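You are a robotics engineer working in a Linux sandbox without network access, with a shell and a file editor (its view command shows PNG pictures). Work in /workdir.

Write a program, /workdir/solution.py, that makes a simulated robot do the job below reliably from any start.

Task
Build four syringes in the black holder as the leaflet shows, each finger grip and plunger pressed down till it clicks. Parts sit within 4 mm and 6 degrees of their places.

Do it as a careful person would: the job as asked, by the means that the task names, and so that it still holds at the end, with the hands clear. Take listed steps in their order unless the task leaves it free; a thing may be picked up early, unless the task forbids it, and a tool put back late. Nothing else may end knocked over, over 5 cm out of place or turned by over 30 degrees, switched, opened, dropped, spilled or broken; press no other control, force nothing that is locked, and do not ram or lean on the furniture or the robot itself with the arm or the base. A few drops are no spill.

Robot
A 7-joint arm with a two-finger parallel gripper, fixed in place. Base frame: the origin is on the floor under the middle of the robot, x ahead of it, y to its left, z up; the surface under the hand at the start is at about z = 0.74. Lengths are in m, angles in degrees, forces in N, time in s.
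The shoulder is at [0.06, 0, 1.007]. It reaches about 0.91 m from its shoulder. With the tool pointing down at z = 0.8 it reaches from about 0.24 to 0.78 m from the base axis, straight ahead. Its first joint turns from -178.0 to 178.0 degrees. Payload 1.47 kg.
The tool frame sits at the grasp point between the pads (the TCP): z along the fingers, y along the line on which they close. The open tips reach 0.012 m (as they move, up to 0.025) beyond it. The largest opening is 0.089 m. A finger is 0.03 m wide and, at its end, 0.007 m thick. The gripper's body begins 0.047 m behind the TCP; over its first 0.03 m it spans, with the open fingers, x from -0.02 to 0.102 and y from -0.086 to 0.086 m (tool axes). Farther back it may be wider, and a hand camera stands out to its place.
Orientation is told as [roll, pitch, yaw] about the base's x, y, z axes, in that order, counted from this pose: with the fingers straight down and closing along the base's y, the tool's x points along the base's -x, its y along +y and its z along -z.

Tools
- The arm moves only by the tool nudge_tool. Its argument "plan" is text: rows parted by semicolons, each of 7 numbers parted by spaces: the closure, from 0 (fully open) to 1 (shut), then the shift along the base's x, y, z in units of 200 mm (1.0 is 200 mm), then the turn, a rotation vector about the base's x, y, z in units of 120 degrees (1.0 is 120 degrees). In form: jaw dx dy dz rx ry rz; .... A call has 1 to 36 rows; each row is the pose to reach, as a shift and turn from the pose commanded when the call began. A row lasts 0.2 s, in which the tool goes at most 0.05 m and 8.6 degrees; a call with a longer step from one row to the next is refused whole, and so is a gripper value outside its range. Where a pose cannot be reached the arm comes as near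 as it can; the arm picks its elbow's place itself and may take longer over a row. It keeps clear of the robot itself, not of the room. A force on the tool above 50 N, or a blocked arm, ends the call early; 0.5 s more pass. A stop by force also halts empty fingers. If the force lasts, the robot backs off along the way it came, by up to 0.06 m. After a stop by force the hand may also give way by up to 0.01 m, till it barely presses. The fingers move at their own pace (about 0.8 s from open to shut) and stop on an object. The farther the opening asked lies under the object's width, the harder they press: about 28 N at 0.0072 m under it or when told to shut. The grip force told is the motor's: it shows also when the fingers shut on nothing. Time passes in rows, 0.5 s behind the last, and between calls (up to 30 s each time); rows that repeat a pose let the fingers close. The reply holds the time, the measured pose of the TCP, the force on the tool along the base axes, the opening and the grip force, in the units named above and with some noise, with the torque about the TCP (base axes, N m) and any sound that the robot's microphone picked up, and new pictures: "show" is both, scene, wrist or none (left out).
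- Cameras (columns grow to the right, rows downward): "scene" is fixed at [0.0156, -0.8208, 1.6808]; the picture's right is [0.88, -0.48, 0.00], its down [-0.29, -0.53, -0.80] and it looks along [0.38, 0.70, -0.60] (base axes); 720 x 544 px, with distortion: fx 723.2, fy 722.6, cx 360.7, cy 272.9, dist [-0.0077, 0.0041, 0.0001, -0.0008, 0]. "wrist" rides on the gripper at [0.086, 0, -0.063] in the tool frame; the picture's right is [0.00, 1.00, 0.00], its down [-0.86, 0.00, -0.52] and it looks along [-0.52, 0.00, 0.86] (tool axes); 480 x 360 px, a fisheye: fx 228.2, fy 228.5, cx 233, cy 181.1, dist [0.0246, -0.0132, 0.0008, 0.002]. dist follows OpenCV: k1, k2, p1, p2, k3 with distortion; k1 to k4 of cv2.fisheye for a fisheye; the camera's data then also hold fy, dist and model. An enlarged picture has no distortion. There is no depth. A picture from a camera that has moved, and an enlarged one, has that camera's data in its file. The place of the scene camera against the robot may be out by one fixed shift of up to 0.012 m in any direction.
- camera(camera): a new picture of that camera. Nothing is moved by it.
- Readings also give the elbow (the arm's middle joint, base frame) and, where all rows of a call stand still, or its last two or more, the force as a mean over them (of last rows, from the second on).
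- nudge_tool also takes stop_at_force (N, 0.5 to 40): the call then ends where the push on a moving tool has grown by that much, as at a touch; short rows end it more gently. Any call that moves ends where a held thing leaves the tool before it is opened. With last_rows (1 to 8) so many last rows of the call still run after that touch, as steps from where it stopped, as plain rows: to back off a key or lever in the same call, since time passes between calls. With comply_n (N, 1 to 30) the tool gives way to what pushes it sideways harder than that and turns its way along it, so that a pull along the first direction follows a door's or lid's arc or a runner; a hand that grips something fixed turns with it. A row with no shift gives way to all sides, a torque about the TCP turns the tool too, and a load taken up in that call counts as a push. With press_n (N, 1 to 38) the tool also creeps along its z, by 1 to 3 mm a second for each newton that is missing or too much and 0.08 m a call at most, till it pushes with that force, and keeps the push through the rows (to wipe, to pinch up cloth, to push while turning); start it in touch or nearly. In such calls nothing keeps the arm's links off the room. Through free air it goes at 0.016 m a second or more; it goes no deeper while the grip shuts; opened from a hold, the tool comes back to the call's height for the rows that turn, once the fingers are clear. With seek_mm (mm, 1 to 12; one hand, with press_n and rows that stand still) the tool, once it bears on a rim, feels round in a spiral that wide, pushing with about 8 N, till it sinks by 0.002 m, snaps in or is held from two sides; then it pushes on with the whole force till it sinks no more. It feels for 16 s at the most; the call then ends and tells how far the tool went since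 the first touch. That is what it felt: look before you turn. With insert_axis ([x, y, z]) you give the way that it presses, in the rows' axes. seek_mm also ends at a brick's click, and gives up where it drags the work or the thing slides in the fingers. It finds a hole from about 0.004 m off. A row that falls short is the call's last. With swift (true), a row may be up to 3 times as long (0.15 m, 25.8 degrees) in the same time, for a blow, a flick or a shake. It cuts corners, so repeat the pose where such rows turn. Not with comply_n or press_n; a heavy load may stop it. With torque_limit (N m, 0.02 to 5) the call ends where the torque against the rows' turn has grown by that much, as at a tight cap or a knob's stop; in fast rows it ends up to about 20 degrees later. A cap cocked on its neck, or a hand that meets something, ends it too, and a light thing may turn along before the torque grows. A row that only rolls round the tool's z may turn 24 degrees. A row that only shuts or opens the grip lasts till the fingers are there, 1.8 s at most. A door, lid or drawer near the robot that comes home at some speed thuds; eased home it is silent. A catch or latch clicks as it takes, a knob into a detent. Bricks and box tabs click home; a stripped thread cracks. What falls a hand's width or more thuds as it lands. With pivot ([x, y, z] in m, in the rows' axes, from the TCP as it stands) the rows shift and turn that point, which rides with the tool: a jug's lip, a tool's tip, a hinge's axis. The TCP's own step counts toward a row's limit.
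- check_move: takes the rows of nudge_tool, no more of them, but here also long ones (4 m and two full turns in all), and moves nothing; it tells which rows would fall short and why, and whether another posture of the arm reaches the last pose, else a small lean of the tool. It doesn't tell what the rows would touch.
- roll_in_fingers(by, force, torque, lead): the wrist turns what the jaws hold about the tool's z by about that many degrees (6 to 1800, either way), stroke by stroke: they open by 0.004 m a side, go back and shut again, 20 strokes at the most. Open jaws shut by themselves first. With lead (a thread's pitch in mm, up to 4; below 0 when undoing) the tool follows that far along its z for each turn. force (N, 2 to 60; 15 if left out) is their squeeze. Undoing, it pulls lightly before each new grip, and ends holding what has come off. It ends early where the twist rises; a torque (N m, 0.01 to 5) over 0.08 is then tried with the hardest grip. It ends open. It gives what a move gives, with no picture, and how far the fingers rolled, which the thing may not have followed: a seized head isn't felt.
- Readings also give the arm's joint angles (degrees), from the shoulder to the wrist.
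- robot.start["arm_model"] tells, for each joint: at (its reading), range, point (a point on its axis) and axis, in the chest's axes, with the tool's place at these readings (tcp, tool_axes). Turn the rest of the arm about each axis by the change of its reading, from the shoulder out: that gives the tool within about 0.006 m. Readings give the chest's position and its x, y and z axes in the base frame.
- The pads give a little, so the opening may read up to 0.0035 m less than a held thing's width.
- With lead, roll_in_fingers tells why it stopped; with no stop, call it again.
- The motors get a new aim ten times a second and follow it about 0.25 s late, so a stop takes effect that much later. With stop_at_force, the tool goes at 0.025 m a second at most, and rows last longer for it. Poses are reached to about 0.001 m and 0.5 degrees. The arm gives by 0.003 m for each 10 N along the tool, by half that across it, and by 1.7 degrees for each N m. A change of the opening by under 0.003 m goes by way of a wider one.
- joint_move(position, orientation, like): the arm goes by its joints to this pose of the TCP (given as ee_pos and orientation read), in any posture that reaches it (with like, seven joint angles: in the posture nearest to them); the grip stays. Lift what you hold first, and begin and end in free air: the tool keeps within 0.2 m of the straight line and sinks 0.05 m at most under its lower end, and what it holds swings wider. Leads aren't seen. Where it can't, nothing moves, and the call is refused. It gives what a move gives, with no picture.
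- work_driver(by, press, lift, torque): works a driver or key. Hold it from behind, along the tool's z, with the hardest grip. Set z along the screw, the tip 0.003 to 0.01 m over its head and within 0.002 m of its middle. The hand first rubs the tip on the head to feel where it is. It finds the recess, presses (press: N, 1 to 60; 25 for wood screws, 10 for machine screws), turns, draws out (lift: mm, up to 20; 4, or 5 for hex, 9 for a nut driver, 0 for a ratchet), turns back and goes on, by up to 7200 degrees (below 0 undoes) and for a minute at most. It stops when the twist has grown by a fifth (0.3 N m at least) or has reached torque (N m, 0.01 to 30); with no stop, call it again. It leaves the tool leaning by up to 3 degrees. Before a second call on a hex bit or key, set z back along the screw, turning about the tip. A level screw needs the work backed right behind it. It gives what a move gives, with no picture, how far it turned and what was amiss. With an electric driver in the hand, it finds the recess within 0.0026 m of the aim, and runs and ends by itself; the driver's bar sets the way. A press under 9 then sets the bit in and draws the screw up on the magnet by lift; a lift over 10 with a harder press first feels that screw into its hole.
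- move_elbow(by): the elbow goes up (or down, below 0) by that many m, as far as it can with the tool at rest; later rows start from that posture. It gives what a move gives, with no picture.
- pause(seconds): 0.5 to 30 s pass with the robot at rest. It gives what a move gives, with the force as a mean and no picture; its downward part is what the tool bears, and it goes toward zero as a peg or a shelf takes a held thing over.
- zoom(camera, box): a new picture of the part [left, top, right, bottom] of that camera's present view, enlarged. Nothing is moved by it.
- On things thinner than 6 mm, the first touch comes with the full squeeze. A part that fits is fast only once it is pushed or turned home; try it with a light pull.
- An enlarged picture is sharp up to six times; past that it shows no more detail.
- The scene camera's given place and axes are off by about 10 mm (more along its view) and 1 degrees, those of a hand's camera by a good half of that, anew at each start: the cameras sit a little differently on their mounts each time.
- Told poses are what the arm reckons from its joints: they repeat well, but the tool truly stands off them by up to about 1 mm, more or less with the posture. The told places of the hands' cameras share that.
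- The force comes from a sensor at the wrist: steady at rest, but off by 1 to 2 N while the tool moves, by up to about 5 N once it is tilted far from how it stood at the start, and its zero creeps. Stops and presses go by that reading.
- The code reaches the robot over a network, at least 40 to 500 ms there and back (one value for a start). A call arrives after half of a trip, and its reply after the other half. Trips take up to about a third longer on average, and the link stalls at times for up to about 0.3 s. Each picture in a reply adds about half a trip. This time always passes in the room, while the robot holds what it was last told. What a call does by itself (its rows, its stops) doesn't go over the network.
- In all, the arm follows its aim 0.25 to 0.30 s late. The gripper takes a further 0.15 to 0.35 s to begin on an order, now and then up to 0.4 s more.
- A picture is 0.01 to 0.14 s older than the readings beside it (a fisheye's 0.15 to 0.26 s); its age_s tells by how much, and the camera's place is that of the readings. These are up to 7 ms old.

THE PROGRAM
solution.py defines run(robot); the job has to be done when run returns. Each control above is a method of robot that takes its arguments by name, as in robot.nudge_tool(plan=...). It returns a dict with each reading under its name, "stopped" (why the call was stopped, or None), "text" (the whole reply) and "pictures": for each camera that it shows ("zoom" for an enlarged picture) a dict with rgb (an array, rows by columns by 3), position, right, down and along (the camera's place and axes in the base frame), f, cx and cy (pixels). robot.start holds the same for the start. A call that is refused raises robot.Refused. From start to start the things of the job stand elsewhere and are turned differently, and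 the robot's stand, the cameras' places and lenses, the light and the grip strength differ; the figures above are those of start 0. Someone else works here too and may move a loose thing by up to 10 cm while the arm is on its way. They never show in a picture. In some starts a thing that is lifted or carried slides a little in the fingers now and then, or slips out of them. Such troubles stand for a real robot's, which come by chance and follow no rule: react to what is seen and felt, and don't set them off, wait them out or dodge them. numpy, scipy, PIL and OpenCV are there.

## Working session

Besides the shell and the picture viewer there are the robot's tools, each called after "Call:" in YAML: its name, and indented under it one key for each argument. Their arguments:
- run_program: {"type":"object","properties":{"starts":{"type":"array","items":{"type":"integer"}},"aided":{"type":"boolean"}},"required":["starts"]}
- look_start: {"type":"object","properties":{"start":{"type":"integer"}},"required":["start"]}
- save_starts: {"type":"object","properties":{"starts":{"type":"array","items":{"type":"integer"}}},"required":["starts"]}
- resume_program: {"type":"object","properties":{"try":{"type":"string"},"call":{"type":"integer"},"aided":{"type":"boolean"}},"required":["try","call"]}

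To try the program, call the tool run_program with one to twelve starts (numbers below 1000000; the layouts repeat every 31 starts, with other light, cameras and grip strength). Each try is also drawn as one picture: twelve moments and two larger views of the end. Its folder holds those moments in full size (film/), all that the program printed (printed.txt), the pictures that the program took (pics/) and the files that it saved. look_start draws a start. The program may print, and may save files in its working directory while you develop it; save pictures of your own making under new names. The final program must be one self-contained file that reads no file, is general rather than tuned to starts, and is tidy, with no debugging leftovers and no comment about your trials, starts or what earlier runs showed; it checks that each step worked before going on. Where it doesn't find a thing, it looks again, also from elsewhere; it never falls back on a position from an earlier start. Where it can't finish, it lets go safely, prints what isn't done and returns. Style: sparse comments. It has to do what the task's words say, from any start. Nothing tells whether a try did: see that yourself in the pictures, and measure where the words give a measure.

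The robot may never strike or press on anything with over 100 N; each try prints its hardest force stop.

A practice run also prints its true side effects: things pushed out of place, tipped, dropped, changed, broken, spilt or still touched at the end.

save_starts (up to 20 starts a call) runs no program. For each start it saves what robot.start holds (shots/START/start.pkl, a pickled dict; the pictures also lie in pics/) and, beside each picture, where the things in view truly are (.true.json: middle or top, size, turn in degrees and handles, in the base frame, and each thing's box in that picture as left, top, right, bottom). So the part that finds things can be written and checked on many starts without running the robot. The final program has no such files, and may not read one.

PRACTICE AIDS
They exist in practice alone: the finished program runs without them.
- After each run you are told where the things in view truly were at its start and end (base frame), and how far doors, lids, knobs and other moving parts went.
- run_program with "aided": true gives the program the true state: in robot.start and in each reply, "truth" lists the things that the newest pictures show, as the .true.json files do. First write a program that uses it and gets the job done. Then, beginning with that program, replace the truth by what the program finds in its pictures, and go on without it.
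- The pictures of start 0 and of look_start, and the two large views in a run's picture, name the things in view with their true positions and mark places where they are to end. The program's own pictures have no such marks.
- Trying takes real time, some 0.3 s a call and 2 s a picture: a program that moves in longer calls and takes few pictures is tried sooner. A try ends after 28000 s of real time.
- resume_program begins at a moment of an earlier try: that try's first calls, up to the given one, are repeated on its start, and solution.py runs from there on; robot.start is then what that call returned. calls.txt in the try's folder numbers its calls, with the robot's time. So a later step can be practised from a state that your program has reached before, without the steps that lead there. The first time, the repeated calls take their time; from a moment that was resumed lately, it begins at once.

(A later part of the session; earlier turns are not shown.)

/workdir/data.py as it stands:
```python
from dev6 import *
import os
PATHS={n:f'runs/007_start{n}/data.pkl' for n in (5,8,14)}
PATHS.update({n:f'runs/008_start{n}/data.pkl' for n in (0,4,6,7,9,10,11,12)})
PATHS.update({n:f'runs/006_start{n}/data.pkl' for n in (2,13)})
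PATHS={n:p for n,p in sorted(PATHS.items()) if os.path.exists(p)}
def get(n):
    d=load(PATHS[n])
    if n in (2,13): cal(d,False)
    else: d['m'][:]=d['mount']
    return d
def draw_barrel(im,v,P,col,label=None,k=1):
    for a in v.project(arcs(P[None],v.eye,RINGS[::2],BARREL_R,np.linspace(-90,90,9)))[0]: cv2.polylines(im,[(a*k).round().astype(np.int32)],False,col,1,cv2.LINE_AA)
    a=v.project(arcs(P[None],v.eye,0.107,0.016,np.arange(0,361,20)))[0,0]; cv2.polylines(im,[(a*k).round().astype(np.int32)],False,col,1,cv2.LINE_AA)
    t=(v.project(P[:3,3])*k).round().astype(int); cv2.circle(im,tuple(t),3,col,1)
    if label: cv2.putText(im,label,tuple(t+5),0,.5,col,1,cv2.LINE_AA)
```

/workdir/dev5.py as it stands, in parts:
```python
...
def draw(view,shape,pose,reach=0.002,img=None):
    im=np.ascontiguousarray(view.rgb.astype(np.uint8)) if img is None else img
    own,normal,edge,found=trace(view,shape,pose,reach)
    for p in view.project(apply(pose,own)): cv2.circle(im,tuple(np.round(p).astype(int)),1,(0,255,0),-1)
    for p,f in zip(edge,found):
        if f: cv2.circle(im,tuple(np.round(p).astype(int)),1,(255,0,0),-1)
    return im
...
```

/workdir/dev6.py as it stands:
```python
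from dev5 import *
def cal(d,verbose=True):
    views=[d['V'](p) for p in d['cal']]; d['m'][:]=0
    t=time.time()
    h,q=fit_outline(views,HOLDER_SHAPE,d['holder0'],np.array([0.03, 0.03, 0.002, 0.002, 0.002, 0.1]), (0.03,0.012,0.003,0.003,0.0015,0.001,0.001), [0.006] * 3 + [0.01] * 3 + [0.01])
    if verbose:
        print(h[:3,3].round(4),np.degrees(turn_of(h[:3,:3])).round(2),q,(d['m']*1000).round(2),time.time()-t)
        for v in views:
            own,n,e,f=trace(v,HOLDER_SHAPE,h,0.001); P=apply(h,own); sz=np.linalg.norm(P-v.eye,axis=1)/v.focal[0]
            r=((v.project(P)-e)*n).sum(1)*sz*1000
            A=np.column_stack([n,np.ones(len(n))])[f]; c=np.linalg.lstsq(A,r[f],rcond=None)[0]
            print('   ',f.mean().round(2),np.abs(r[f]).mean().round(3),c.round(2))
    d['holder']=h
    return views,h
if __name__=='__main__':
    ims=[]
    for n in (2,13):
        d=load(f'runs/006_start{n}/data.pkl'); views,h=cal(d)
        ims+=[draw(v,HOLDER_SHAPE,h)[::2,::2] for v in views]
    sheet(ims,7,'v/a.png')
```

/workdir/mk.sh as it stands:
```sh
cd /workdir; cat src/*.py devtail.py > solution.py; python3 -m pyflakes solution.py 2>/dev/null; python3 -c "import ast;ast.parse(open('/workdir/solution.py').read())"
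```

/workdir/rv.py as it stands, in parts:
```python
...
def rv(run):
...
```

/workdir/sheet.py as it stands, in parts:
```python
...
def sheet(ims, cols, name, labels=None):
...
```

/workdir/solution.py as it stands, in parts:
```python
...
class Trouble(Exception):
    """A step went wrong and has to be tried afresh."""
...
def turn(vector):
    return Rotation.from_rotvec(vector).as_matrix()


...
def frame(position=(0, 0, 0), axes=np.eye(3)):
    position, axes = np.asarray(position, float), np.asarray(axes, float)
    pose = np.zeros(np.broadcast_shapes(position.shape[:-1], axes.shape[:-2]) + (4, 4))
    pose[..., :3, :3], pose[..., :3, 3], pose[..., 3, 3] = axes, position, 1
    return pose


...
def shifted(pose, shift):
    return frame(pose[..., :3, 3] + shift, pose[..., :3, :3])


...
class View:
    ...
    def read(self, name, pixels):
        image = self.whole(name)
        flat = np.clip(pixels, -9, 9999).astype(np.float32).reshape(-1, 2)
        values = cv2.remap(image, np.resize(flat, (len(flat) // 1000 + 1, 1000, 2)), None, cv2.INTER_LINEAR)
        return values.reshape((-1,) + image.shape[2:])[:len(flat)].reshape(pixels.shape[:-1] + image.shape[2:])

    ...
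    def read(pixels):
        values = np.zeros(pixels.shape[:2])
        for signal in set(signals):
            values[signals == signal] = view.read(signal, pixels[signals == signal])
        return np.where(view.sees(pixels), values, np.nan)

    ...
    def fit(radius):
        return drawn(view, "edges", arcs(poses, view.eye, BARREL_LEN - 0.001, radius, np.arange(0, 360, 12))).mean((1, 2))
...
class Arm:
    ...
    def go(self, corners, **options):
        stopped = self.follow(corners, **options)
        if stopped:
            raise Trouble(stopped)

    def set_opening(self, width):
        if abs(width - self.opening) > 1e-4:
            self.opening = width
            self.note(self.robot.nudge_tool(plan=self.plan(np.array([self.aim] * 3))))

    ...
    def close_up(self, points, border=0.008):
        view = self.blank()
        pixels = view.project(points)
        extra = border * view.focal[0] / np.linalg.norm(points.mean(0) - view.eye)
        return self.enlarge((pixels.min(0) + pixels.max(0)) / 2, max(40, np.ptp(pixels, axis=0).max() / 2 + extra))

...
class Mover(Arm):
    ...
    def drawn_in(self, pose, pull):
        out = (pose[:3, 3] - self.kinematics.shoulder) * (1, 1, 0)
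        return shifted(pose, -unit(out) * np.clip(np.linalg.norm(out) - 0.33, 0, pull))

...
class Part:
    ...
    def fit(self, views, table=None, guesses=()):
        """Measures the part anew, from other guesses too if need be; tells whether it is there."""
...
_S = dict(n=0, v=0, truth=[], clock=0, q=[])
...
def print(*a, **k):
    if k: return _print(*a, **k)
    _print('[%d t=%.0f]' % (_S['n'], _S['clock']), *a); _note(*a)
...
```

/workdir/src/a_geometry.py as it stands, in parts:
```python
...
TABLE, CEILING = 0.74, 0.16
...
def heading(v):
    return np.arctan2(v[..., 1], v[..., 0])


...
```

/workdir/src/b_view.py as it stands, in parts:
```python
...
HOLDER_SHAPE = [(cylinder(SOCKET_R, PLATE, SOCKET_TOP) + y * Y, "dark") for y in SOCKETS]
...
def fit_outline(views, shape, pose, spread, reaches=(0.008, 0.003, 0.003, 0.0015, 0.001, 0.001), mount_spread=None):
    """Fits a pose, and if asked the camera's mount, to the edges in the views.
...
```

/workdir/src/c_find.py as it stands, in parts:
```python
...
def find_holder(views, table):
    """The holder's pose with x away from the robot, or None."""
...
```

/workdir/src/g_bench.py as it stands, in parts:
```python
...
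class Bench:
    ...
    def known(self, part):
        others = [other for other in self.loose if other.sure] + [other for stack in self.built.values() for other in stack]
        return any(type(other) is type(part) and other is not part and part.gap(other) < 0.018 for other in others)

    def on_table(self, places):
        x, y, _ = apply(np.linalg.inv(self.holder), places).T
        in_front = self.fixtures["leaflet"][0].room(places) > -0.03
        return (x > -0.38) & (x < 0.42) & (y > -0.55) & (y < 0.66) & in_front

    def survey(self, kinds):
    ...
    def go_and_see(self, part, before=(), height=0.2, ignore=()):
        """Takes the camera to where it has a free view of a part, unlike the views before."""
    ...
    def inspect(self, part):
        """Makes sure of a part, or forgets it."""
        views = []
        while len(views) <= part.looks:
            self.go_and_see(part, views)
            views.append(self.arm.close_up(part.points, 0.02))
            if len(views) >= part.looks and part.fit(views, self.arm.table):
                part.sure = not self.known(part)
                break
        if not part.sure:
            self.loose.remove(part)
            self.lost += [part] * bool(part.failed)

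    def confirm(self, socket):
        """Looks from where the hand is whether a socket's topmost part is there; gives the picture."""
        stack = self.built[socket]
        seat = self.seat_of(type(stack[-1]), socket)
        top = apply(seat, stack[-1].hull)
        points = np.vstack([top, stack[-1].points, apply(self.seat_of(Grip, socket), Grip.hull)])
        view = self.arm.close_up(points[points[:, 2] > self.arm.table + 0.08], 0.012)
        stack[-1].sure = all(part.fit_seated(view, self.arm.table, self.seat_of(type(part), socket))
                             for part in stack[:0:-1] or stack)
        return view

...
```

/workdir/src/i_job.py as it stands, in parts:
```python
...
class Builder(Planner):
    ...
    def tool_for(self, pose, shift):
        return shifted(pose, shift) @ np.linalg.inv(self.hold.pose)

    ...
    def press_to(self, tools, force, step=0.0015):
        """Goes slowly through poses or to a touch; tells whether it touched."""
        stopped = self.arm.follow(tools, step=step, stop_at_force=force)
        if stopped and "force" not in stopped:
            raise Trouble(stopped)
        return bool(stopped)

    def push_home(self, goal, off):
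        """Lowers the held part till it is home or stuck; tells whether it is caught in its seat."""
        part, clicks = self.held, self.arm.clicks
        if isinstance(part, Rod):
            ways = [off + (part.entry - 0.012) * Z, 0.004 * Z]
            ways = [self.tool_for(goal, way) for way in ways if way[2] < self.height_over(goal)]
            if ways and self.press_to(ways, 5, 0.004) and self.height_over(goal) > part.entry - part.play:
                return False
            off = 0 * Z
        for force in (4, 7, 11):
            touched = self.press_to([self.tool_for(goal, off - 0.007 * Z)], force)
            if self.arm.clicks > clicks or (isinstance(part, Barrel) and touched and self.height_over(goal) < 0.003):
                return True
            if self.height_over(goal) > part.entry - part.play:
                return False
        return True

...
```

```bash
cd /workdir && python3 - <<'EOF'
p='src/g_bench.py'; s=open(p).read()
old=s[s.index('        views = []\n        while len(views) <= part.looks:'):s.index('    def confirm(')]
new='''        views = []
        try:
            while len(views) <= part.looks:
                self.go_and_see(part, views)
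                views.append(self.arm.close_up(part.points, 0.02))
                if len(views) >= part.looks and part.fit(views, self.arm.table):
                    part.sure = not self.known(part)
                    break
        finally:
            if not part.sure:
                self.loose.remove(part)
                self.lost += [part] * bool(part.failed)

'''
s=s.replace(old,new)
s=s.replace('''        return (x > -0.38) & (x < 0.42) & (y > -0.55) & (y < 0.66) & in_front
''','''        in_reach = np.linalg.norm((places - self.arm.kinematics.shoulder)[:, :2], axis=1) < 0.93
        return (x > -0.38) & (x < 0.42) & (y > -0.55) & (y < 0.66) & in_front & in_reach
''')
open(p,'w').write(s)
p='src/i_job.py'; s=open(p).read()
s=s.replace('''        for force in (4, 7, 11):
''','''        for force in np.maximum((4, 7, 11), 2.5 + 1.5 * len(part.failed)).tolist():
''')
open(p,'w').write(s)
EOF
cat > devinject.py <<'EOF'


# ---- dev fault injection
import zlib as _zlib
_done = set()
_pick, _push, _init = Builder.pick, Builder.push_home, Builder.__init__
def _init2(s, robot):
    _init(s, robot); _S['rng'] = np.random.default_rng(_zlib.crc32(np.asarray(robot.start['pictures']['wrist']['rgb']).tobytes()))
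def _pick2(s, part, hold):
    _pick(s, part, hold)
    if 'drop' + part.name not in _done and part.name in _DROP:
        _done.add('drop' + part.name); rng = _S['rng']; arm = s.arm
        up = rng.uniform(0.04, 0.12)
        arm.go([shifted(arm.aim, up * Z)], step=0.02)
        arm.go([arm.drawn_in(arm.aim, 0.08 if isinstance(part, Plunger) else 0.01)], step=0.02)
        print('INJECT drop', part.name, round(up, 3))
        arm.set_opening(hold.width + 0.012); arm.set_opening(0)
        raise Trouble('injected')
def _push2(s, goal, off):
    part = s.held
    if not isinstance(part, Barrel) and not part.corrections and _SEAT:
        n = sum(k.startswith('seat' + part.name) for k in _done); _done.add('seat%s%d' % (part.name, n))
        if isinstance(part, Grip) and n == 0:
            print('INJECT yaw'); goal = goal @ frame(axes=turn(np.radians(4.8) * Z)); s.arm.go([s.tool_for(goal, off + 0.009 * Z)])
        if isinstance(part, Grip) and n == 1:
            print('INJECT grip left loose'); s.press_to([s.tool_for(goal, off + 0.0055 * Z)], 2); return True
        if isinstance(part, Plunger) and n == 0:
            print('INJECT plunger left high'); s.press_to([s.tool_for(goal, off + (part.entry - 0.012) * Z), s.tool_for(goal, 0.04 * Z)], 5, 0.004); return True
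    return _push(s, goal, off)
Builder.pick, Builder.push_home, Builder.__init__ = _pick2, _push2, _init2
EOF
sh mk.sh; cat devinject.py >> solution.py; echo "_DROP, _SEAT = ('barrel','finger grip','plunger'), True" >> solution.py; python3 -m pyflakes solution.py
```

```text
python3.13: No module named pyflakes
```

Call:
run_program:
  starts: [2,35,37,38,39,40,45]
  aided: true

```text
start 2: the program ran to its end; ended at 1370 s after 812 calls; force stops 0; side effects: none; picture: runs/012_start2/film.png
truly, at the start (base frame, m): glass barrel middle [0.495, 0.184, 0.793], turned 118.0 degrees; glass barrel middle [0.553, 0.356, 0.793], turned -177.0 degrees; glass barrel middle [0.475, 0.264, 0.793], turned -18.0 degrees; glass barrel middle [0.791, 0.34, 0.775], turned -95.0 degrees; finger grip middle [0.748, 0.157, 0.745], turned -90.0 degrees; plunger middle [0.582, -0.198, 0.807], turned -73.0 degrees; finger grip middle [0.479, 0.129, 0.745], turned 70.0 degrees; plunger middle [0.596, -0.246, 0.807], turned -53.0 degrees; finger grip middle [0.469, -0.087, 0.745], turned 169.0 degrees; plunger middle [0.61, -0.294, 0.807], turned -33.0 degrees; finger grip middle [0.735, 0.014, 0.745], turned -2.0 degrees; plunger middle [0.625, -0.342, 0.807], turned -13.0 degrees; plunger stand middle [0.603, -0.27, 0.755], turned 17.0 degrees
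truly, at the end (base frame, m): glass barrel middle [0.638, -0.037, 0.801], turned -140.0 degrees; glass barrel middle [0.638, 0.153, 0.801], turned 35.0 degrees; glass barrel middle [0.638, -0.102, 0.801], turned -138.0 degrees; glass barrel middle [0.638, 0.218, 0.801], turned 33.0 degrees; finger grip middle [0.638, 0.153, 0.855], turned -92.0 degrees; plunger middle [0.638, -0.102, 0.83], turned -176.0 degrees; finger grip middle [0.638, 0.218, 0.855], turned 89.0 degrees; plunger middle [0.638, 0.153, 0.83], turned -101.0 degrees; finger grip middle [0.638, -0.102, 0.855], turned 90.0 degrees; plunger middle [0.638, 0.218, 0.83], turned 42.0 degrees; finger grip middle [0.638, -0.037, 0.855], turned -91.0 degrees; plunger middle [0.638, -0.037, 0.83], turned 76.0 degrees
[94 t=166] INJECT drop barrel 0.096
[95 t=168] nudge_tool  | heard thud
[96 t=169] Setback: injected.
[117 t=181] looked around for barrel
[284 t=514] INJECT drop finger grip 0.103
[286 t=518] Setback: injected.
[310 t=536] looked around for finger grip
[328 t=566] INJECT yaw
[348 t=592] CORRECTED finger grip astray 0.9 mm 0.5 deg
[363 t=618] INJECT grip left loose
[383 t=643] CORRECTED finger grip astray 1.0 mm 1.4 deg
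[401 t=673] Setback: a finger grip did not go in.
[456 t=752] INJECT drop plunger 0.051
[458 t=756] Setback: injected.
[481 t=768] looked around for plunger
[546 t=886] surveyed again
[612 t=1013] INJECT plunger left high
[632 t=1043] CORRECTED plunger astray 0.2 mm 0.5 deg
[648 t=1075] surveyed again
[729 t=1230] surveyed again
[758 t=1285] Setback: a plunger is not where it was.
[766 t=1297] Setback: a plunger is not where it was.
[774 t=1311] Setback: a plunger is not where it was.
[812 t=1370] All four syringes are built.
[812 t=1370] real 1514 cpu 114 pics 252 MB 291

start 35: the program ran to its end; ended at 1403 s after 738 calls; force stops 0; side effects: none; picture: runs/012_start35/film.png
truly, at the start (base frame, m): glass barrel middle [0.548, 0.542, 0.793], turned 70.0 degrees; glass barrel middle [0.653, 0.367, 0.793], turned 145.0 degrees; glass barrel middle [0.656, 0.613, 0.793], turned 88.0 degrees; glass barrel middle [0.626, 0.113, 0.793], turned -51.0 degrees; finger grip middle [0.423, 0.132, 0.745], turned -89.0 degrees; plunger middle [0.721, -0.084, 0.807], turned -92.0 degrees; finger grip middle [0.481, 0.412, 0.745], turned -32.0 degrees; plunger middle [0.72, -0.134, 0.807], turned -72.0 degrees; finger grip middle [0.362, -0.024, 0.745], turned 87.0 degrees; plunger middle [0.718, -0.184, 0.807], turned -52.0 degrees; finger grip middle [0.636, 0.247, 0.745], turned 68.0 degrees; plunger middle [0.716, -0.234, 0.807], turned -32.0 degrees
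truly, at the end (base frame, m): glass barrel middle [0.538, 0.063, 0.802], turned 53.0 degrees; glass barrel middle [0.538, 0.318, 0.802], turned 113.0 degrees; glass barrel middle [0.538, 0.253, 0.802], turned -137.0 degrees; glass barrel middle [0.538, -0.002, 0.801], turned -110.0 degrees; finger grip middle [0.538, 0.063, 0.855], turned 91.0 degrees; plunger middle [0.721, -0.084, 0.807], turned -92.0 degrees; finger grip middle [0.538, 0.253, 0.855], turned -90.0 degrees; plunger middle [0.72, -0.134, 0.807], turned -72.0 degrees; finger grip middle [0.538, -0.002, 0.855], turned 89.0 degrees; plunger middle [0.718, -0.184, 0.807], turned -52.0 degrees; finger grip middle [0.348, 0.237, 0.745], turned 150.0 degrees; plunger middle [0.716, -0.234, 0.807], turned -32.0 degrees; barrel stand middle [0.608, 0.458, 0.767], turned 0.0 degrees
[10 t=21] Setback: the holder does not look as it should.
[22 t=43] Setback: the holder does not look as it should.
[32 t=64] Setback: the holder does not look as it should.
[42 t=86] Setback: the holder does not look as it should.
[52 t=107] Setback: the holder does not look as it should.
[62 t=128] Setback: the holder does not look as it should.
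[72 t=149] Setback: the holder does not look as it should.
[91 t=188] Setback: the holder does not look as it should.
[104 t=215] Setback: the holder does not look as it should.
[114 t=233] Setback: the holder does not look as it should.
[124 t=254] Setback: the holder does not look as it should.
[223 t=460] INJECT drop barrel 0.06
[225 t=464] Setback: injected.
[240 t=480] looked around for barrel
[340 t=698] ASIDE barrel
[365 t=749] ASIDE barrel
[420 t=861] INJECT drop finger grip 0.063
[422 t=865] Setback: injected.
[444 t=883] looked around for finger grip
[466 t=932] INJECT yaw
[486 t=962] CORRECTED finger grip astray 0.9 mm 0.3 deg
[498 t=985] nudge_tool stopped in row 7: the held thing left the tool; the commanded pose is now the measured one | heard None
[498 t=985] Setback: stopped in row 7: the held thing left the tool; the commanded pose is now the measured one.
[520 t=1002] looked around for finger grip
[538 t=1039] INJECT grip left loose
[558 t=1068] CORRECTED finger grip astray 0.2 mm 0.6 deg
[577 t=1104] Setback: a finger grip did not go in.
[586 t=1122] Setback: a finger grip did not go in.
[595 t=1140] Setback: a finger grip did not go in.
[603 t=1152] Setback: a finger grip did not go in.
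[611 t=1166] Setback: a finger grip did not go in.
[621 t=1184] ASIDE finger grip
[661 t=1258] Setback: a finger grip did not go in.
[669 t=1270] Setback: a finger grip did not go in.
[677 t=1282] Setback: a finger grip did not go in.
[685 t=1295] Setback: a finger grip did not go in.
[694 t=1313] Setback: a finger grip did not go in.
[705 t=1338] ASIDE finger grip
[726 t=1379] Setback: a finger grip did not go in.
[736 t=1398] ASIDE finger grip
[738 t=1402] Not done: 1 x finger grip not fitted; 4 x plunger not fitted.
[738 t=1402] real 1540 cpu 69 pics 211 MB 291

start 37: the program ran to its end; ended at 2500 s after 1466 calls; force stops 0; side effects: none; picture: runs/012_start37/film.png
truly, at the start (base frame, m): glass barrel middle [0.579, 0.521, 0.793], turned 91.0 degrees; glass barrel middle [0.454, 0.212, 0.793], turned 85.0 degrees; glass barrel middle [0.633, 0.524, 0.793], turned 6.0 degrees; glass barrel middle [0.561, 0.13, 0.759], turned 109.0 degrees; finger grip middle [0.433, 0.243, 0.745], turned 108.0 degrees; plunger middle [0.65, -0.199, 0.807], turned -62.0 degrees; finger grip middle [0.629, 0.115, 0.745], turned 73.0 degrees; plunger middle [0.673, -0.244, 0.807], turned -42.0 degrees; finger grip middle [0.371, -0.085, 0.745], turned -34.0 degrees; plunger middle [0.697, -0.288, 0.807], turned -22.0 degrees; finger grip middle [0.635, -0.003, 0.745], turned -71.0 degrees; plunger middle [0.721, -0.332, 0.807], turned -2.0 degrees; barrel stand middle [0.608, 0.358, 0.767], turned 0.0 degrees
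truly, at the end (base frame, m): glass barrel middle [0.538, -0.102, 0.801], turned 60.0 degrees; glass barrel middle [0.538, 0.218, 0.802], turned 150.0 degrees; glass barrel middle [0.538, -0.037, 0.801], turned -102.0 degrees; glass barrel middle [0.538, 0.153, 0.801], turned 144.0 degrees; finger grip middle [0.539, 0.218, 0.855], turned 87.0 degrees; plunger middle [0.538, 0.153, 0.83], turned -11.0 degrees; finger grip middle [0.538, 0.153, 0.855], turned -89.0 degrees; plunger middle [0.538, 0.218, 0.83], turned -42.0 degrees; finger grip middle [0.538, -0.102, 0.855], turned -91.0 degrees; plunger middle [0.538, -0.037, 0.83], turned 37.0 degrees; finger grip middle [0.538, -0.037, 0.855], turned -90.0 degrees; plunger middle [0.538, -0.102, 0.83], turned 13.0 degrees; barrel stand middle [0.608, 0.358, 0.767], turned 0.0 degrees; leaflet middle [0.796, 0.099, 0.873], turned -91.0 degrees
[95 t=173] INJECT drop barrel 0.046
[97 t=176] Setback: injected.
[119 t=188] looked around for barrel
[220 t=299] surveyed again
[250 t=400] Setback: a barrel cannot be seen from close by.
[360 t=533] surveyed again
[413 t=701] Setback: a barrel cannot be seen from close by.
[508 t=809] surveyed again
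[551 t=942] Setback: a barrel cannot be seen from close by.
[563 t=972] Setback: a barrel cannot be seen from close by.
[644 t=1040] surveyed again
[674 t=1144] Setback: a barrel cannot be seen from close by.
[697 t=1203] Setback: a barrel cannot be seen from close by.
[779 t=1274] surveyed again
[881 t=1500] ASIDE barrel
[938 t=1604] INJECT drop finger grip 0.086
[940 t=1607] Setback: injected.
[964 t=1621] looked around for finger grip
[982 t=1652] INJECT yaw
[1002 t=1677] CORRECTED finger grip astray 0.8 mm 0.1 deg
[1017 t=1702] INJECT grip left loose
[1037 t=1733] CORRECTED finger grip astray 2.0 mm 0.4 deg
[1052 t=1753] CORRECTED finger grip astray 1.8 mm 0.7 deg
[1068 t=1778] CORRECTED finger grip astray 1.3 mm 0.1 deg
[1107 t=1839] Setback: a finger grip did not go in.
[1143 t=1897] INJECT drop plunger 0.103
[1144 t=1898] nudge_tool  | heard thud
[1145 t=1900] Setback: injected.
[1167 t=1917] looked around for plunger
[1239 t=2075] surveyed again
[1311 t=2230] INJECT plunger left high
[1331 t=2261] CORRECTED plunger astray 0.6 mm 1.3 deg
[1347 t=2294] surveyed again
[1402 t=2396] Setback: a plunger is not where it was.
[1411 t=2412] Setback: a plunger is not where it was.
[1420 t=2428] Setback: a plunger is not where it was.
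[1428 t=2441] Setback: a plunger is not where it was.
[1466 t=2500] All four syringes are built.
[1466 t=2500] real 2729 cpu 364 pics 623 MB 333

start 38: the program ran to its end; ended at 1245 s after 720 calls; force stops 0; side effects: none; picture: runs/012_start38/film.png
truly, at the start (base frame, m): glass barrel middle [0.481, 0.448, 0.793], turned 95.0 degrees; glass barrel middle [0.7, 0.562, 0.793], turned -178.0 degrees; glass barrel middle [0.437, 0.311, 0.793], turned 37.0 degrees; glass barrel middle [0.688, 0.513, 0.793], turned -110.0 degrees; finger grip middle [0.376, 0.277, 0.745], turned 105.0 degrees; plunger middle [0.612, -0.085, 0.807], turned -82.0 degrees; finger grip middle [0.414, -0.047, 0.745], turned 104.0 degrees; plunger middle [0.619, -0.134, 0.807], turned -62.0 degrees; finger grip middle [0.511, -0.119, 0.745], turned -103.0 degrees; plunger middle [0.626, -0.184, 0.807], turned -42.0 degrees; finger grip middle [0.408, 0.136, 0.745], turned -146.0 degrees; plunger middle [0.633, -0.233, 0.807], turned -22.0 degrees; plunger stand middle [0.622, -0.159, 0.755], turned 8.0 degrees
truly, at the end (base frame, m): glass barrel middle [0.538, 0.318, 0.801], turned 81.0 degrees; glass barrel middle [0.538, -0.002, 0.801], turned -104.0 degrees; glass barrel middle [0.538, 0.253, 0.801], turned -30.0 degrees; glass barrel middle [0.538, 0.063, 0.801], turned -50.0 degrees; finger grip middle [0.538, 0.253, 0.855], turned -90.0 degrees; plunger middle [0.538, -0.002, 0.83], turned 12.0 degrees; finger grip middle [0.538, 0.063, 0.855], turned 90.0 degrees; plunger middle [0.538, 0.063, 0.83], turned 23.0 degrees; finger grip middle [0.538, -0.002, 0.855], turned -89.0 degrees; plunger middle [0.538, 0.253, 0.83], turned 48.0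 degrees; finger grip middle [0.538, 0.318, 0.855], turned -88.0 degrees; plunger middle [0.538, 0.318, 0.83], turned 53.0 degrees; barrel stand middle [0.608, 0.458, 0.767], turned 0.0 degrees
[98 t=187] INJECT drop barrel 0.085
[100 t=190] Setback: injected.
[119 t=202] looked around for barrel
[246 t=457] INJECT drop finger grip 0.091
[247 t=458] nudge_tool  | heard thud
[248 t=461] Setback: injected.
[268 t=473] looked around for finger grip
[286 t=505] INJECT yaw
[290 t=510] Setback: a finger grip did not go in.
[296 t=522] INJECT grip left loose
[317 t=554] CORRECTED finger grip astray 0.5 mm 0.2 deg
[401 t=686] INJECT drop plunger 0.09
[402 t=688] nudge_tool  | heard thud
[403 t=690] Setback: injected.
[422 t=702] looked around for plunger
[487 t=820] surveyed again
[556 t=958] INJECT plunger left high
[578 t=993] CORRECTED plunger astray 0.5 mm 1.1 deg
[594 t=1025] surveyed again
[649 t=1126] Setback: a plunger is not where it was.
[657 t=1139] Setback: a plunger is not where it was.
[665 t=1150] Setback: a plunger is not where it was.
[674 t=1168] Setback: a plunger is not where it was.
[682 t=1180] Setback: a plunger is not where it was.
[720 t=1245] All four syringes are built.
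[720 t=1245] real 1371 cpu 84 pics 214 MB 291

start 39: the program ran to its end; ended at 1239 s after 725 calls; force stops 0; side effects: none; picture: runs/012_start39/film.png
truly, at the start (base frame, m): glass barrel middle [0.584, 0.2, 0.793], turned 64.0 degrees; glass barrel middle [0.492, 0.417, 0.793], turned 40.0 degrees; glass barrel middle [0.624, 0.353, 0.793], turned 70.0 degrees; glass barrel middle [0.468, 0.334, 0.793], turned 71.0 degrees; finger grip middle [0.426, 0.296, 0.745], turned 3.0 degrees; plunger middle [0.648, -0.218, 0.807], turned -95.0 degrees; finger grip middle [0.436, 0.052, 0.745], turned -40.0 degrees; plunger middle [0.644, -0.268, 0.807], turned -75.0 degrees; finger grip middle [0.346, 0.057, 0.745], turned -35.0 degrees; plunger middle [0.64, -0.318, 0.807], turned -55.0 degrees; finger grip middle [0.655, 0.168, 0.745], turned 46.0 degrees; plunger middle [0.635, -0.368, 0.807], turned -35.0 degrees; barrel stand middle [0.57, 0.379, 0.767], turned 4.0 degrees
truly, at the end (base frame, m): glass barrel middle [0.538, 0.218, 0.802], turned -36.0 degrees; glass barrel middle [0.538, 0.153, 0.801], turned -79.0 degrees; glass barrel middle [0.538, -0.037, 0.801], turned 168.0 degrees; glass barrel middle [0.538, -0.102, 0.801], turned 8.0 degrees; finger grip middle [0.538, 0.218, 0.855], turned -89.0 degrees; plunger middle [0.538, 0.153, 0.83], turned -125.0 degrees; finger grip middle [0.538, -0.037, 0.855], turned -89.0 degrees; plunger middle [0.538, 0.218, 0.83], turned 30.0 degrees; finger grip middle [0.538, -0.102, 0.855], turned -88.0 degrees; plunger middle [0.538, -0.037, 0.83], turned 87.0 degrees; finger grip middle [0.538, 0.153, 0.855], turned 91.0 degrees; plunger middle [0.538, -0.102, 0.83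], turned 54.0 degrees; barrel stand middle [0.57, 0.379, 0.767], turned 4.0 degrees
[92 t=160] INJECT drop barrel 0.072
[94 t=163] Setback: injected.
[116 t=176] looked around for barrel
[211 t=367] ASIDE barrel
[267 t=467] INJECT drop finger grip 0.081
[268 t=468] nudge_tool  | heard thud
[269 t=470] Setback: injected.
[291 t=483] looked around for finger grip
[309 t=513] INJECT yaw
[329 t=540] CORRECTED finger grip astray 1.0 mm 0.6 deg
[344 t=565] INJECT grip left loose
[365 t=595] CORRECTED finger grip astray 0.2 mm 1.1 deg
[432 t=706] INJECT drop plunger 0.091
[433 t=708] nudge_tool  | heard thud
[434 t=710] Setback: injected.
[454 t=724] looked around for plunger
[523 t=866] surveyed again
[593 t=1008] INJECT plunger left high
[613 t=1040] CORRECTED plunger astray 0.2 mm 1.9 deg
[629 t=1073] surveyed again
[679 t=1166] Setback: a plunger is not where it was.
[687 t=1177] Setback: a plunger is not where it was.
[725 t=1239] All four syringes are built.
[725 t=1239] real 1359 cpu 78 pics 218 MB 301

start 40: the program ran to its end; ended at 2050 s after 1067 calls; force stops 0; side effects: none; picture: runs/012_start40/film.png
truly, at the start (base frame, m): glass barrel middle [0.66, 0.13, 0.793], turned 101.0 degrees; glass barrel middle [0.475, 0.361, 0.793], turned -21.0 degrees; glass barrel middle [0.532, 0.34, 0.793], turned -21.0 degrees; glass barrel middle [0.541, 0.06, 0.759], turned 108.0 degrees; finger grip middle [0.417, 0.212, 0.745], turned -178.0 degrees; plunger middle [0.632, -0.209, 0.807], turned -78.0 degrees; finger grip middle [0.656, 0.172, 0.745], turned 159.0 degrees; plunger middle [0.642, -0.258, 0.807], turned -58.0 degrees; finger grip middle [0.376, 0.129, 0.745], turned 172.0 degrees; plunger middle [0.652, -0.307,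 0.807], turned -38.0 degrees; finger grip middle [0.363, -0.168, 0.745], turned -13.0 degrees; plunger middle [0.663, -0.356, 0.807], turned -18.0 degrees; plunger stand middle [0.647, -0.283, 0.755], turned 12.0 degrees; blue plug middle [0.699, -0.549, 0.747], turned 0.0 degrees
truly, at the end (base frame, m): glass barrel middle [0.538, -0.037, 0.801], turned -44.0 degrees; glass barrel middle [0.538, -0.102, 0.801], turned -52.0 degrees; glass barrel middle [0.538, 0.218, 0.801], turned -144.0 degrees; glass barrel middle [0.538, 0.153, 0.801], turned -177.0 degrees; finger grip middle [0.538, -0.102, 0.855], turned 89.0 degrees; plunger middle [0.538, 0.153, 0.83], turned 72.0 degrees; finger grip middle [0.538, 0.218, 0.855], turned -93.0 degrees; plunger middle [0.538, -0.037, 0.83], turned 31.0 degrees; finger grip middle [0.538, -0.037, 0.855], turned -91.0 degrees; plunger middle [0.538, -0.102, 0.83], turned -39.0 degrees; finger grip middle [0.538, 0.153, 0.855], turned 89.0 degrees; plunger middle [0.538, 0.218, 0.83], turned 131.0 degrees; barrel stand middle [0.608, 0.358, 0.767], turned 0.0 degrees; leaflet middle [0.812, 0.165, 0.873], turned -90.0 degrees
[92 t=174] INJECT drop barrel 0.071
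[94 t=178] Setback: injected.
[114 t=195] looked around for barrel
[266 t=470] surveyed again
[441 t=845] surveyed again
[512 t=1016] ASIDE barrel
[568 t=1127] INJECT drop finger grip 0.048
[570 t=1131] Setback: injected.
[590 t=1148] looked around for finger grip
[608 t=1186] INJECT yaw
[629 t=1222] CORRECTED finger grip astray 0.1 mm 0.7 deg
[645 t=1256] INJECT grip left loose
[665 t=1288] CORRECTED finger grip astray 0.6 mm 0.5 deg
[678 t=1315] Setback: a finger grip is not where it was.
[705 t=1340] looked around for finger grip
[773 t=1470] INJECT drop plunger 0.116
[775 t=1474] Setback: injected.
[796 t=1493] looked around for plunger
[866 t=1645] surveyed again
[934 t=1787] INJECT plunger left high
[954 t=1820] CORRECTED plunger astray 0.5 mm 0.3 deg
[970 t=1856] surveyed again
[1021 t=1962] Setback: a plunger is not where it was.
[1029 t=1978] Setback: a plunger is not where it was.
[1067 t=2049] All four syringes are built.
[1067 t=2049] real 2116 cpu 212 pics 396 MB 326

start 45: the program ran to its end; ended at 1429 s after 807 calls; force stops 0; side effects: none; picture: runs/012_start45/film.png
truly, at the start (base frame, m): glass barrel middle [0.694, -0.013, 0.793], turned -161.0 degrees; glass barrel middle [0.821, -0.013, 0.793], turned 138.0 degrees; glass barrel middle [0.585, -0.031, 0.793], turned -145.0 degrees; glass barrel middle [0.616, -0.203, 0.759], turned 43.0 degrees; finger grip middle [0.643, -0.295, 0.745], turned -16.0 degrees; plunger middle [0.511, -0.497, 0.807], turned -112.0 degrees; finger grip middle [0.701, -0.221, 0.745], turned 1.0 degrees; plunger middle [0.492, -0.543, 0.807], turned -92.0 degrees; finger grip middle [0.269, -0.348, 0.745], turned -23.0 degrees; plunger middle [0.474, -0.59, 0.807], turned -72.0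 degrees; finger grip middle [0.431, -0.315, 0.745], turned -83.0 degrees; plunger middle [0.455, -0.636, 0.807], turned -52.0 degrees
truly, at the end (base frame, m): glass barrel middle [0.485, -0.347, 0.801], turned 79.0 degrees; glass barrel middle [0.531, -0.301, 0.801], turned 33.0 degrees; glass barrel middle [0.666, -0.166, 0.801], turned 179.0 degrees; glass barrel middle [0.711, -0.12, 0.801], turned 158.0 degrees; finger grip middle [0.711, -0.12, 0.855], turned -134.0 degrees; plunger middle [0.457, -0.437, 0.795], turned -111.0 degrees; finger grip middle [0.531, -0.301, 0.86], turned -135.0 degrees; plunger middle [0.492, -0.543, 0.807], turned -92.0 degrees; finger grip middle [0.666, -0.166, 0.855], turned 45.0 degrees; plunger middle [0.474, -0.59, 0.807], turned -72.0 degrees; finger grip middle [0.485, -0.347, 0.855], turned -134.0 degrees; plunger middle [0.455, -0.636, 0.807], turned -52.0 degrees; plunger stand middle [0.483, -0.567, 0.755], turned -22.0 degrees
[97 t=182] INJECT drop finger grip 0.086
[99 t=186] Setback: injected.
[113 t=211] INJECT drop barrel 0.111
[114 t=213] nudge_tool  | heard thud
[115 t=215] Setback: injected.
[136 t=228] looked around for barrel
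[156 t=256] looked around for finger grip
[185 t=318] ASIDE finger grip
[317 t=588] surveyed again
[338 t=629] INJECT yaw
[358 t=660] CORRECTED finger grip astray 0.3 mm 1.1 deg
[371 t=688] Setback: a barrel is not to be seen in its place.
[375 t=694] Setback: a barrel is not to be seen in its place.
[379 t=699] Setback: a barrel is not to be seen in its place.
[389 t=717] ASIDE finger grip
[416 t=768] INJECT grip left loose
[436 t=796] CORRECTED finger grip astray 0.4 mm 0.2 deg
[441 t=806] Setback: a finger grip is not where it was.
[467 t=831] looked around for finger grip
[487 t=868] Setback: a finger grip did not go in.
[496 t=885] Setback: a finger grip did not go in.
[505 t=902] Setback: a finger grip did not go in.
[514 t=919] Setback: a finger grip did not go in.
[523 t=937] Setback: a finger grip did not go in.
[534 t=960] ASIDE finger grip
[575 t=1040] Setback: a finger grip did not go in.
[584 t=1057] Setback: a finger grip did not go in.
[592 t=1069] Setback: a finger grip did not go in.
[600 t=1081] Setback: a finger grip did not go in.
[608 t=1094] Setback: a finger grip did not go in.
[618 t=1112] ASIDE finger grip
[638 t=1145] Setback: a finger grip did not go in.
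[647 t=1162] Setback: a finger grip did not go in.
[655 t=1174] Setback: a finger grip did not go in.
[663 t=1185] Setback: a finger grip did not go in.
[672 t=1203] Setback: a finger grip did not go in.
[682 t=1223] ASIDE finger grip
[703 t=1259] Setback: a finger grip did not go in.
[711 t=1271] Setback: a finger grip did not go in.
[719 t=1283] Setback: a finger grip did not go in.
[746 t=1327] CORRECTED finger grip astray 0.3 mm 0.1 deg
[761 t=1348] CORRECTED finger grip astray 0.2 mm 0.0 deg
[777 t=1375] CORRECTED finger grip astray 0.5 mm 0.0 deg
[802 t=1419] INJECT drop plunger 0.052
[804 t=1423] Setback: injected.
[807 t=1429] Not done: 4 x plunger not fitted; a finger grip is not properly seated.
[807 t=1429] real 1701 cpu 70 pics 207 MB 291
```

```bash
cd /workdir && cat rv.py; head -30 runs/012_start35/calls.log | cut -c1-250; grep '^##' runs/012_start35/calls.log | head -20 | cut -c1-300; ls runs/012_start35/pics | head -20
```

```text
from data import *
for f in sorted(glob.glob('/workdir/src/[f-i]_*.py')): exec(compile(open(f).read(), f, 'exec'))
def rv(run):
    V=[];F=[];info={}
    with open(f'/workdir/runs/{run}/views.pkl','rb') as f:
        while True:
            try: d=pickle.load(f)
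            except Exception: break
            if 'picture' in d:
                v=View(d['picture'],d['mount'],d['tool'],d['width']); v.truth=d['truth']; v.call=d['call']; V.append(v)
            elif 'fit' in d: F.append(d)
            else: info.update(d)
    return V,F,info
KIND={k.name:k for k in KINDS}
def overlay(v,name,P):
    im=np.ascontiguousarray(v.rgb.copy())
    if name=='barrel': draw_barrel(im,v,P,(255,0,0)); return im
    return draw(v,GRIP_SHAPE if name=='finger grip' else PLUNGER_SHAPE,P,img=im)
if __name__=='__main__':
    V,F,info=rv(sys.argv[1]); ims=[]; idx=[int(a) for a in sys.argv[2:]]
    for i in idx:
        fs=[f for f in F if i in f['views']]; im=overlay(V[i],fs[0]['fit'],fs[0]['pose']) if fs else V[i].rgb
        ims.append(cv2.resize(im,None,fx=400/max(im.shape),fy=400/max(im.shape),interpolation=cv2.INTER_AREA))
    sheet(ims,min(4,len(ims)),'v/a.png',idx)
1 nudge_tool 25 {} 6.0 [0.5017, 0.3061, 1.0147] [-0.1, -0.1, -162.6] [0.0, 0.0, 0.3] 0.0888 [39.5, 11.8, -5.4, 94.5, 1.3, 73.9, 16.5] None None
2 nudge_tool 6 {} 8.0 [0.564, 0.2774, 1.0126] [0.0, -0.1, 167.6] [0.2, -0.2, -0.1] 0.0888 [36.8, 19.9, -10.0, 84.0, 3.6, 76.4, 39.0] None None
3 pause  {'seconds': 0.5} 9.3 [0.5639, 0.2775, 1.0127] [0.0, -0.1, 167.6] [0.0, -0.1, 0.0] 0.0888 [36.8, 19.9, -10.0, 84.0, 3.6, 76.4, 39.0] None None
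4 zoom  {'camera': 'wrist', 'box': [187, 112, 278, 204]} None None None None None None None None
5 nudge_tool 18 {} 14.1 [0.4947, 0.3138, 0.9224] [-0.2, 25.1, 122.7] [0.4, -0.3, -0.2] 0.0888 [61.6, 19.4, -18.5, 102.6, -20.6, 65.3, 110.8] None None
6 pause  {'seconds': 0.5} 15.4 [0.4947, 0.3138, 0.9224] [-0.2, 25.1, 122.7] [0.3, -0.3, -0.3] 0.0888 [61.6, 19.4, -18.5, 102.6, -20.6, 65.3, 110.8] None None
7 zoom  {'camera': 'wrist', 'box': [162, 109, 305, 252]} None None None None None None None None
8 nudge_tool 16 {} 19.8 [0.4967, 0.2223, 0.9329] [0.0, -0.1, 77.8] [-0.3, 0.1, 0.0] 0.0888 [50.6, 6.3, -24.5, 115.8, 3.2, 58.4, 126.8] None None
9 pause  {'seconds': 0.5} 21.1 [0.4967, 0.2224, 0.9329] [0.0, -0.1, 77.9] [-0.1, -0.1, -0.1] 0.0888 [50.6, 6.3, -24.5, 115.8, 3.2, 58.4, 126.7] None None
10 zoom  {'camera': 'wrist', 'box': [175, 137, 295, 256]} None None None None None None None None
## [10 t=21] Setback: the holder does not look as it should.
11 pause  {'seconds': 0.5} 23.1 [0.4967, 0.2224, 0.9329] [0.0, -0.1, 77.9] [-0.1, 0.0, -0.2] 0.0888 [50.6, 6.3, -24.5, 115.8, 3.2, 58.4, 126.7] None None
12 nudge_tool 9 {} 25.9 [0.4341, 0.1903, 1.0701] [0.0, 0.2, 80.7] [0.2, -0.2, 0.0] 0.0888 [50.5, -12.3, -20.8, 112.1, -4.6, 79.6, 130.2] None None
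13 joint_move  {'position': [0.43437779507933827, 0.19066791994076246, 1.07], 'orientation': [0.0, 0.0, 80.93273705929528], 'like': [26.979597039107357, -11.479948586036388, -0.0017805680949151694, 112.25927840600477, 0.0037314418139126003, 79.222040
## [13 t=28] unwound [ 25. -12.   2. 112.   0.  79. 126.]
14 nudge_tool 9 {} 30.1 [0.4966, 0.2221, 0.9331] [-0.1, 0.0, 77.8] [0.3, -0.1, -0.1] 0.0888 [24.4, 5.7, 2.7, 115.9, -0.3, 58.3, 129.4] None None
15 pause  {'seconds': 0.5} 31.4 [0.4966, 0.2222, 0.9334] [-0.1, -0.1, 77.8] [0.2, -0.2, -0.3] 0.0888 [24.4, 5.7, 2.7, 116.0, -0.3, 58.3, 129.4] None None
16 zoom  {'camera': 'wrist', 'box': [176, 137, 295, 256]} None None None None None None None None
17 nudge_tool 20 {} 36.6 [0.4838, 0.2943, 0.9154] [0.0, 15.0, 167.4] [0.1, -0.3, -0.3] 0.0888 [28.1, 6.1, 10.7, 121.7, -18.5, 44.3, 63.6] None None
18 pause  {'seconds': 0.5} 37.9 [0.4839, 0.2943, 0.9155] [0.0, 15.0, 167.4] [-0.2, -0.4, -0.3] 0.0888 [28.1, 6.1, 10.7, 121.7, -18.5, 44.3, 63.6] None None
19 zoom  {'camera': 'wrist', 'box': [163, 92, 300, 230]} None None None None None None None None
20 nudge_tool 15 {} 42.1 [0.4883, 0.2745, 0.9332] [0.1, 0.0, -147.2] [0.3, -0.4, -0.2] 0.0888 [20.4, 9.4, 13.1, 111.5, -2.6, 59.4, 1.8] None None
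21 pause  {'seconds': 0.5} 43.4 [0.4882, 0.2745, 0.9331] [0.2, 0.0, -147.3] [0.3, -0.5, 0.0] 0.0888 [20.4, 9.4, 13.1, 111.5, -2.6, 59.4, 1.8] None None
22 zoom  {'camera': 'wrist', 'box': [156, 45, 307, 196]} None None None None None None None None
## [22 t=43] Setback: the holder does not look as it should.
23 pause  {'seconds': 0.5} 45.4 [0.4882, 0.2745, 0.9331] [0.2, 0.0, -147.3] [0.3, -0.6, -0.1] 0.0888 [20.4, 9.4, 13.1, 111.5, -2.6, 59.4, 1.9] None None
24 nudge_tool 24 {} 51.2 [0.4964, 0.2223, 0.9326] [-0.1, 0.0, 77.7] [0.4, -0.2, -0.1] 0.0888 [24.0, 5.7, 3.1, 116.0, -0.4, 58.3, 129.6] None None
25 pause  {'seconds': 0.5} 52.5 [0.4965, 0.2224, 0.9327] [-0.1, 0.0, 77.7] [0.2, -0.2, -0.1] 0.0888 [24.0, 5.7, 3.1, 116.0, -0.4, 58.3, 129.6] None None
26 zoom  {'camera': 'wrist', 'box': [176, 137, 296, 257]} None None None None None None None None
27 nudge_tool 20 {} 57.8 [0.4835, 0.295, 0.9158] [-0.1, 15.3, 167.5] [0.1, -0.2, 0.0] 0.0888 [27.7, 5.9, 11.1, 121.9, -18.7, 44.0, 63.8] None None
## [10 t=21] Setback: the holder does not look as it should.
## [13 t=28] unwound [ 25. -12.   2. 112.   0.  79. 126.]
## [22 t=43] Setback: the holder does not look as it should.
## [32 t=64] Setback: the holder does not look as it should.
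## [42 t=86] Setback: the holder does not look as it should.
## [52 t=107] Setback: the holder does not look as it should.
## [62 t=128] Setback: the holder does not look as it should.
## [72 t=149] Setback: the holder does not look as it should.
## [91 t=188] Setback: the holder does not look as it should.
## [94 t=195] unwound [  34.  -12.    2.  112.    1.   79. -126.]
## [104 t=215] Setback: the holder does not look as it should.
## [114 t=233] Setback: the holder does not look as it should.
## [124 t=254] Setback: the holder does not look as it should.
## [149 t=301] holder [0.5375 0.1565 0.7411] -0.1 mount [ 3.8  3.7  1.8  1.6  1.3 -1.6  1.4]
## [182 t=345] noted barrel: [0.653 0.364 0.795] [0.626 0.111 0.794] [0.549 0.539 0.794] [0.657 0.61  0.795] [ 0.734 -0.23   0.757] [0.67  0.4   0.757] [0.676 0.346 0.797] [0.546 0.51  0.801]
## [182 t=345] noted finger grip: [0.634 0.244 0.746] [0.422 0.129 0.746] [0.483 0.408 0.742] [ 0.361 -0.022  0.744]
## [182 t=345] noted plunger: [ 0.717 -0.086  0.807] [ 0.713 -0.234  0.807] [ 0.716 -0.138  0.807] [ 0.714 -0.185  0.807] [ 0.788 -0.25   0.753] [ 0.68  -0.192  0.807] [ 0.748 -0.244  0.752] [ 0.792 -0.189  0.752]
## [190 t=382]   fit barrel v[79, 80] ok q=0.89/0.89 [0.6528 0.3652 0.7946] tilt 0.2 err [-0. -2.  2.] ttilt 0
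## [196 t=394]   fit barrel v[81, 82] ok q=1.03/1.03 [0.6254 0.1118 0.7944] tilt 0.0 err [-1. -1.  1.] ttilt 0
## [203 t=414]   fit barrel v[83, 84] ok q=0.96/0.96 [0.5483 0.5406 0.7944] tilt 0.1 err [ 0. -1.  1.] ttilt 0
000_scene.json
000_scene.png
000_wrist.json
000_wrist.png
005_zoom.json
005_zoom.png
009_zoom.json
009_zoom.png
013_zoom.json
013_zoom.png
021_zoom.json
021_zoom.png
025_zoom.json
025_zoom.png
029_zoom.json
029_zoom.png
034_zoom.json
034_zoom.png
038_zoom.json
038_zoom.png
```

```bash
cd /workdir && cat data.py | head -80; cat > dev34.py <<'EOF'
from rv import *
V,F,info=rv('012_start35')
v=V[0]
h=find_holder([v],TABLE); print(h[:3,3],np.degrees(heading(h[:3,0])))
h2,share=fit_outline([v], HOLDER_SHAPE, h, np.array([0.02, 0.02, 1e-4, 1e-4, 1e-4, 0.1]),(0.02, 0.004, 0.004, 0.003)); print(h2[:3,3],np.degrees(heading(h2[:3,0])),share)
ims=[draw(v,HOLDER_SHAPE,h2,img=np.ascontiguousarray(v.rgb.copy()))]+[cv2.resize(draw(w,HOLDER_SHAPE,h2,img=np.ascontiguousarray(w.rgb.copy())),(360,360)) for w in V[1:4]]
sheet(ims,2,'v/a.png',list(range(4)))
EOF
python3 dev34.py
```

```text
from dev6 import *
import os
PATHS={n:f'runs/007_start{n}/data.pkl' for n in (5,8,14)}
PATHS.update({n:f'runs/008_start{n}/data.pkl' for n in (0,4,6,7,9,10,11,12)})
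PATHS.update({n:f'runs/006_start{n}/data.pkl' for n in (2,13)})
PATHS={n:p for n,p in sorted(PATHS.items()) if os.path.exists(p)}
def get(n):
    d=load(PATHS[n])
    if n in (2,13): cal(d,False)
    else: d['m'][:]=d['mount']
    return d
def draw_barrel(im,v,P,col,label=None,k=1):
    for a in v.project(arcs(P[None],v.eye,RINGS[::2],BARREL_R,np.linspace(-90,90,9)))[0]: cv2.polylines(im,[(a*k).round().astype(np.int32)],False,col,1,cv2.LINE_AA)
    a=v.project(arcs(P[None],v.eye,0.107,0.016,np.arange(0,361,20)))[0,0]; cv2.polylines(im,[(a*k).round().astype(np.int32)],False,col,1,cv2.LINE_AA)
    t=(v.project(P[:3,3])*k).round().astype(int); cv2.circle(im,tuple(t),3,col,1)
    if label: cv2.putText(im,label,tuple(t+5),0,.5,col,1,cv2.LINE_AA)
[0.62489872 0.35692287 0.74      ] -52.185164235873664
[0.61093351 0.3680499  0.73999874] -51.59254375672427 0.29545454545454547
```

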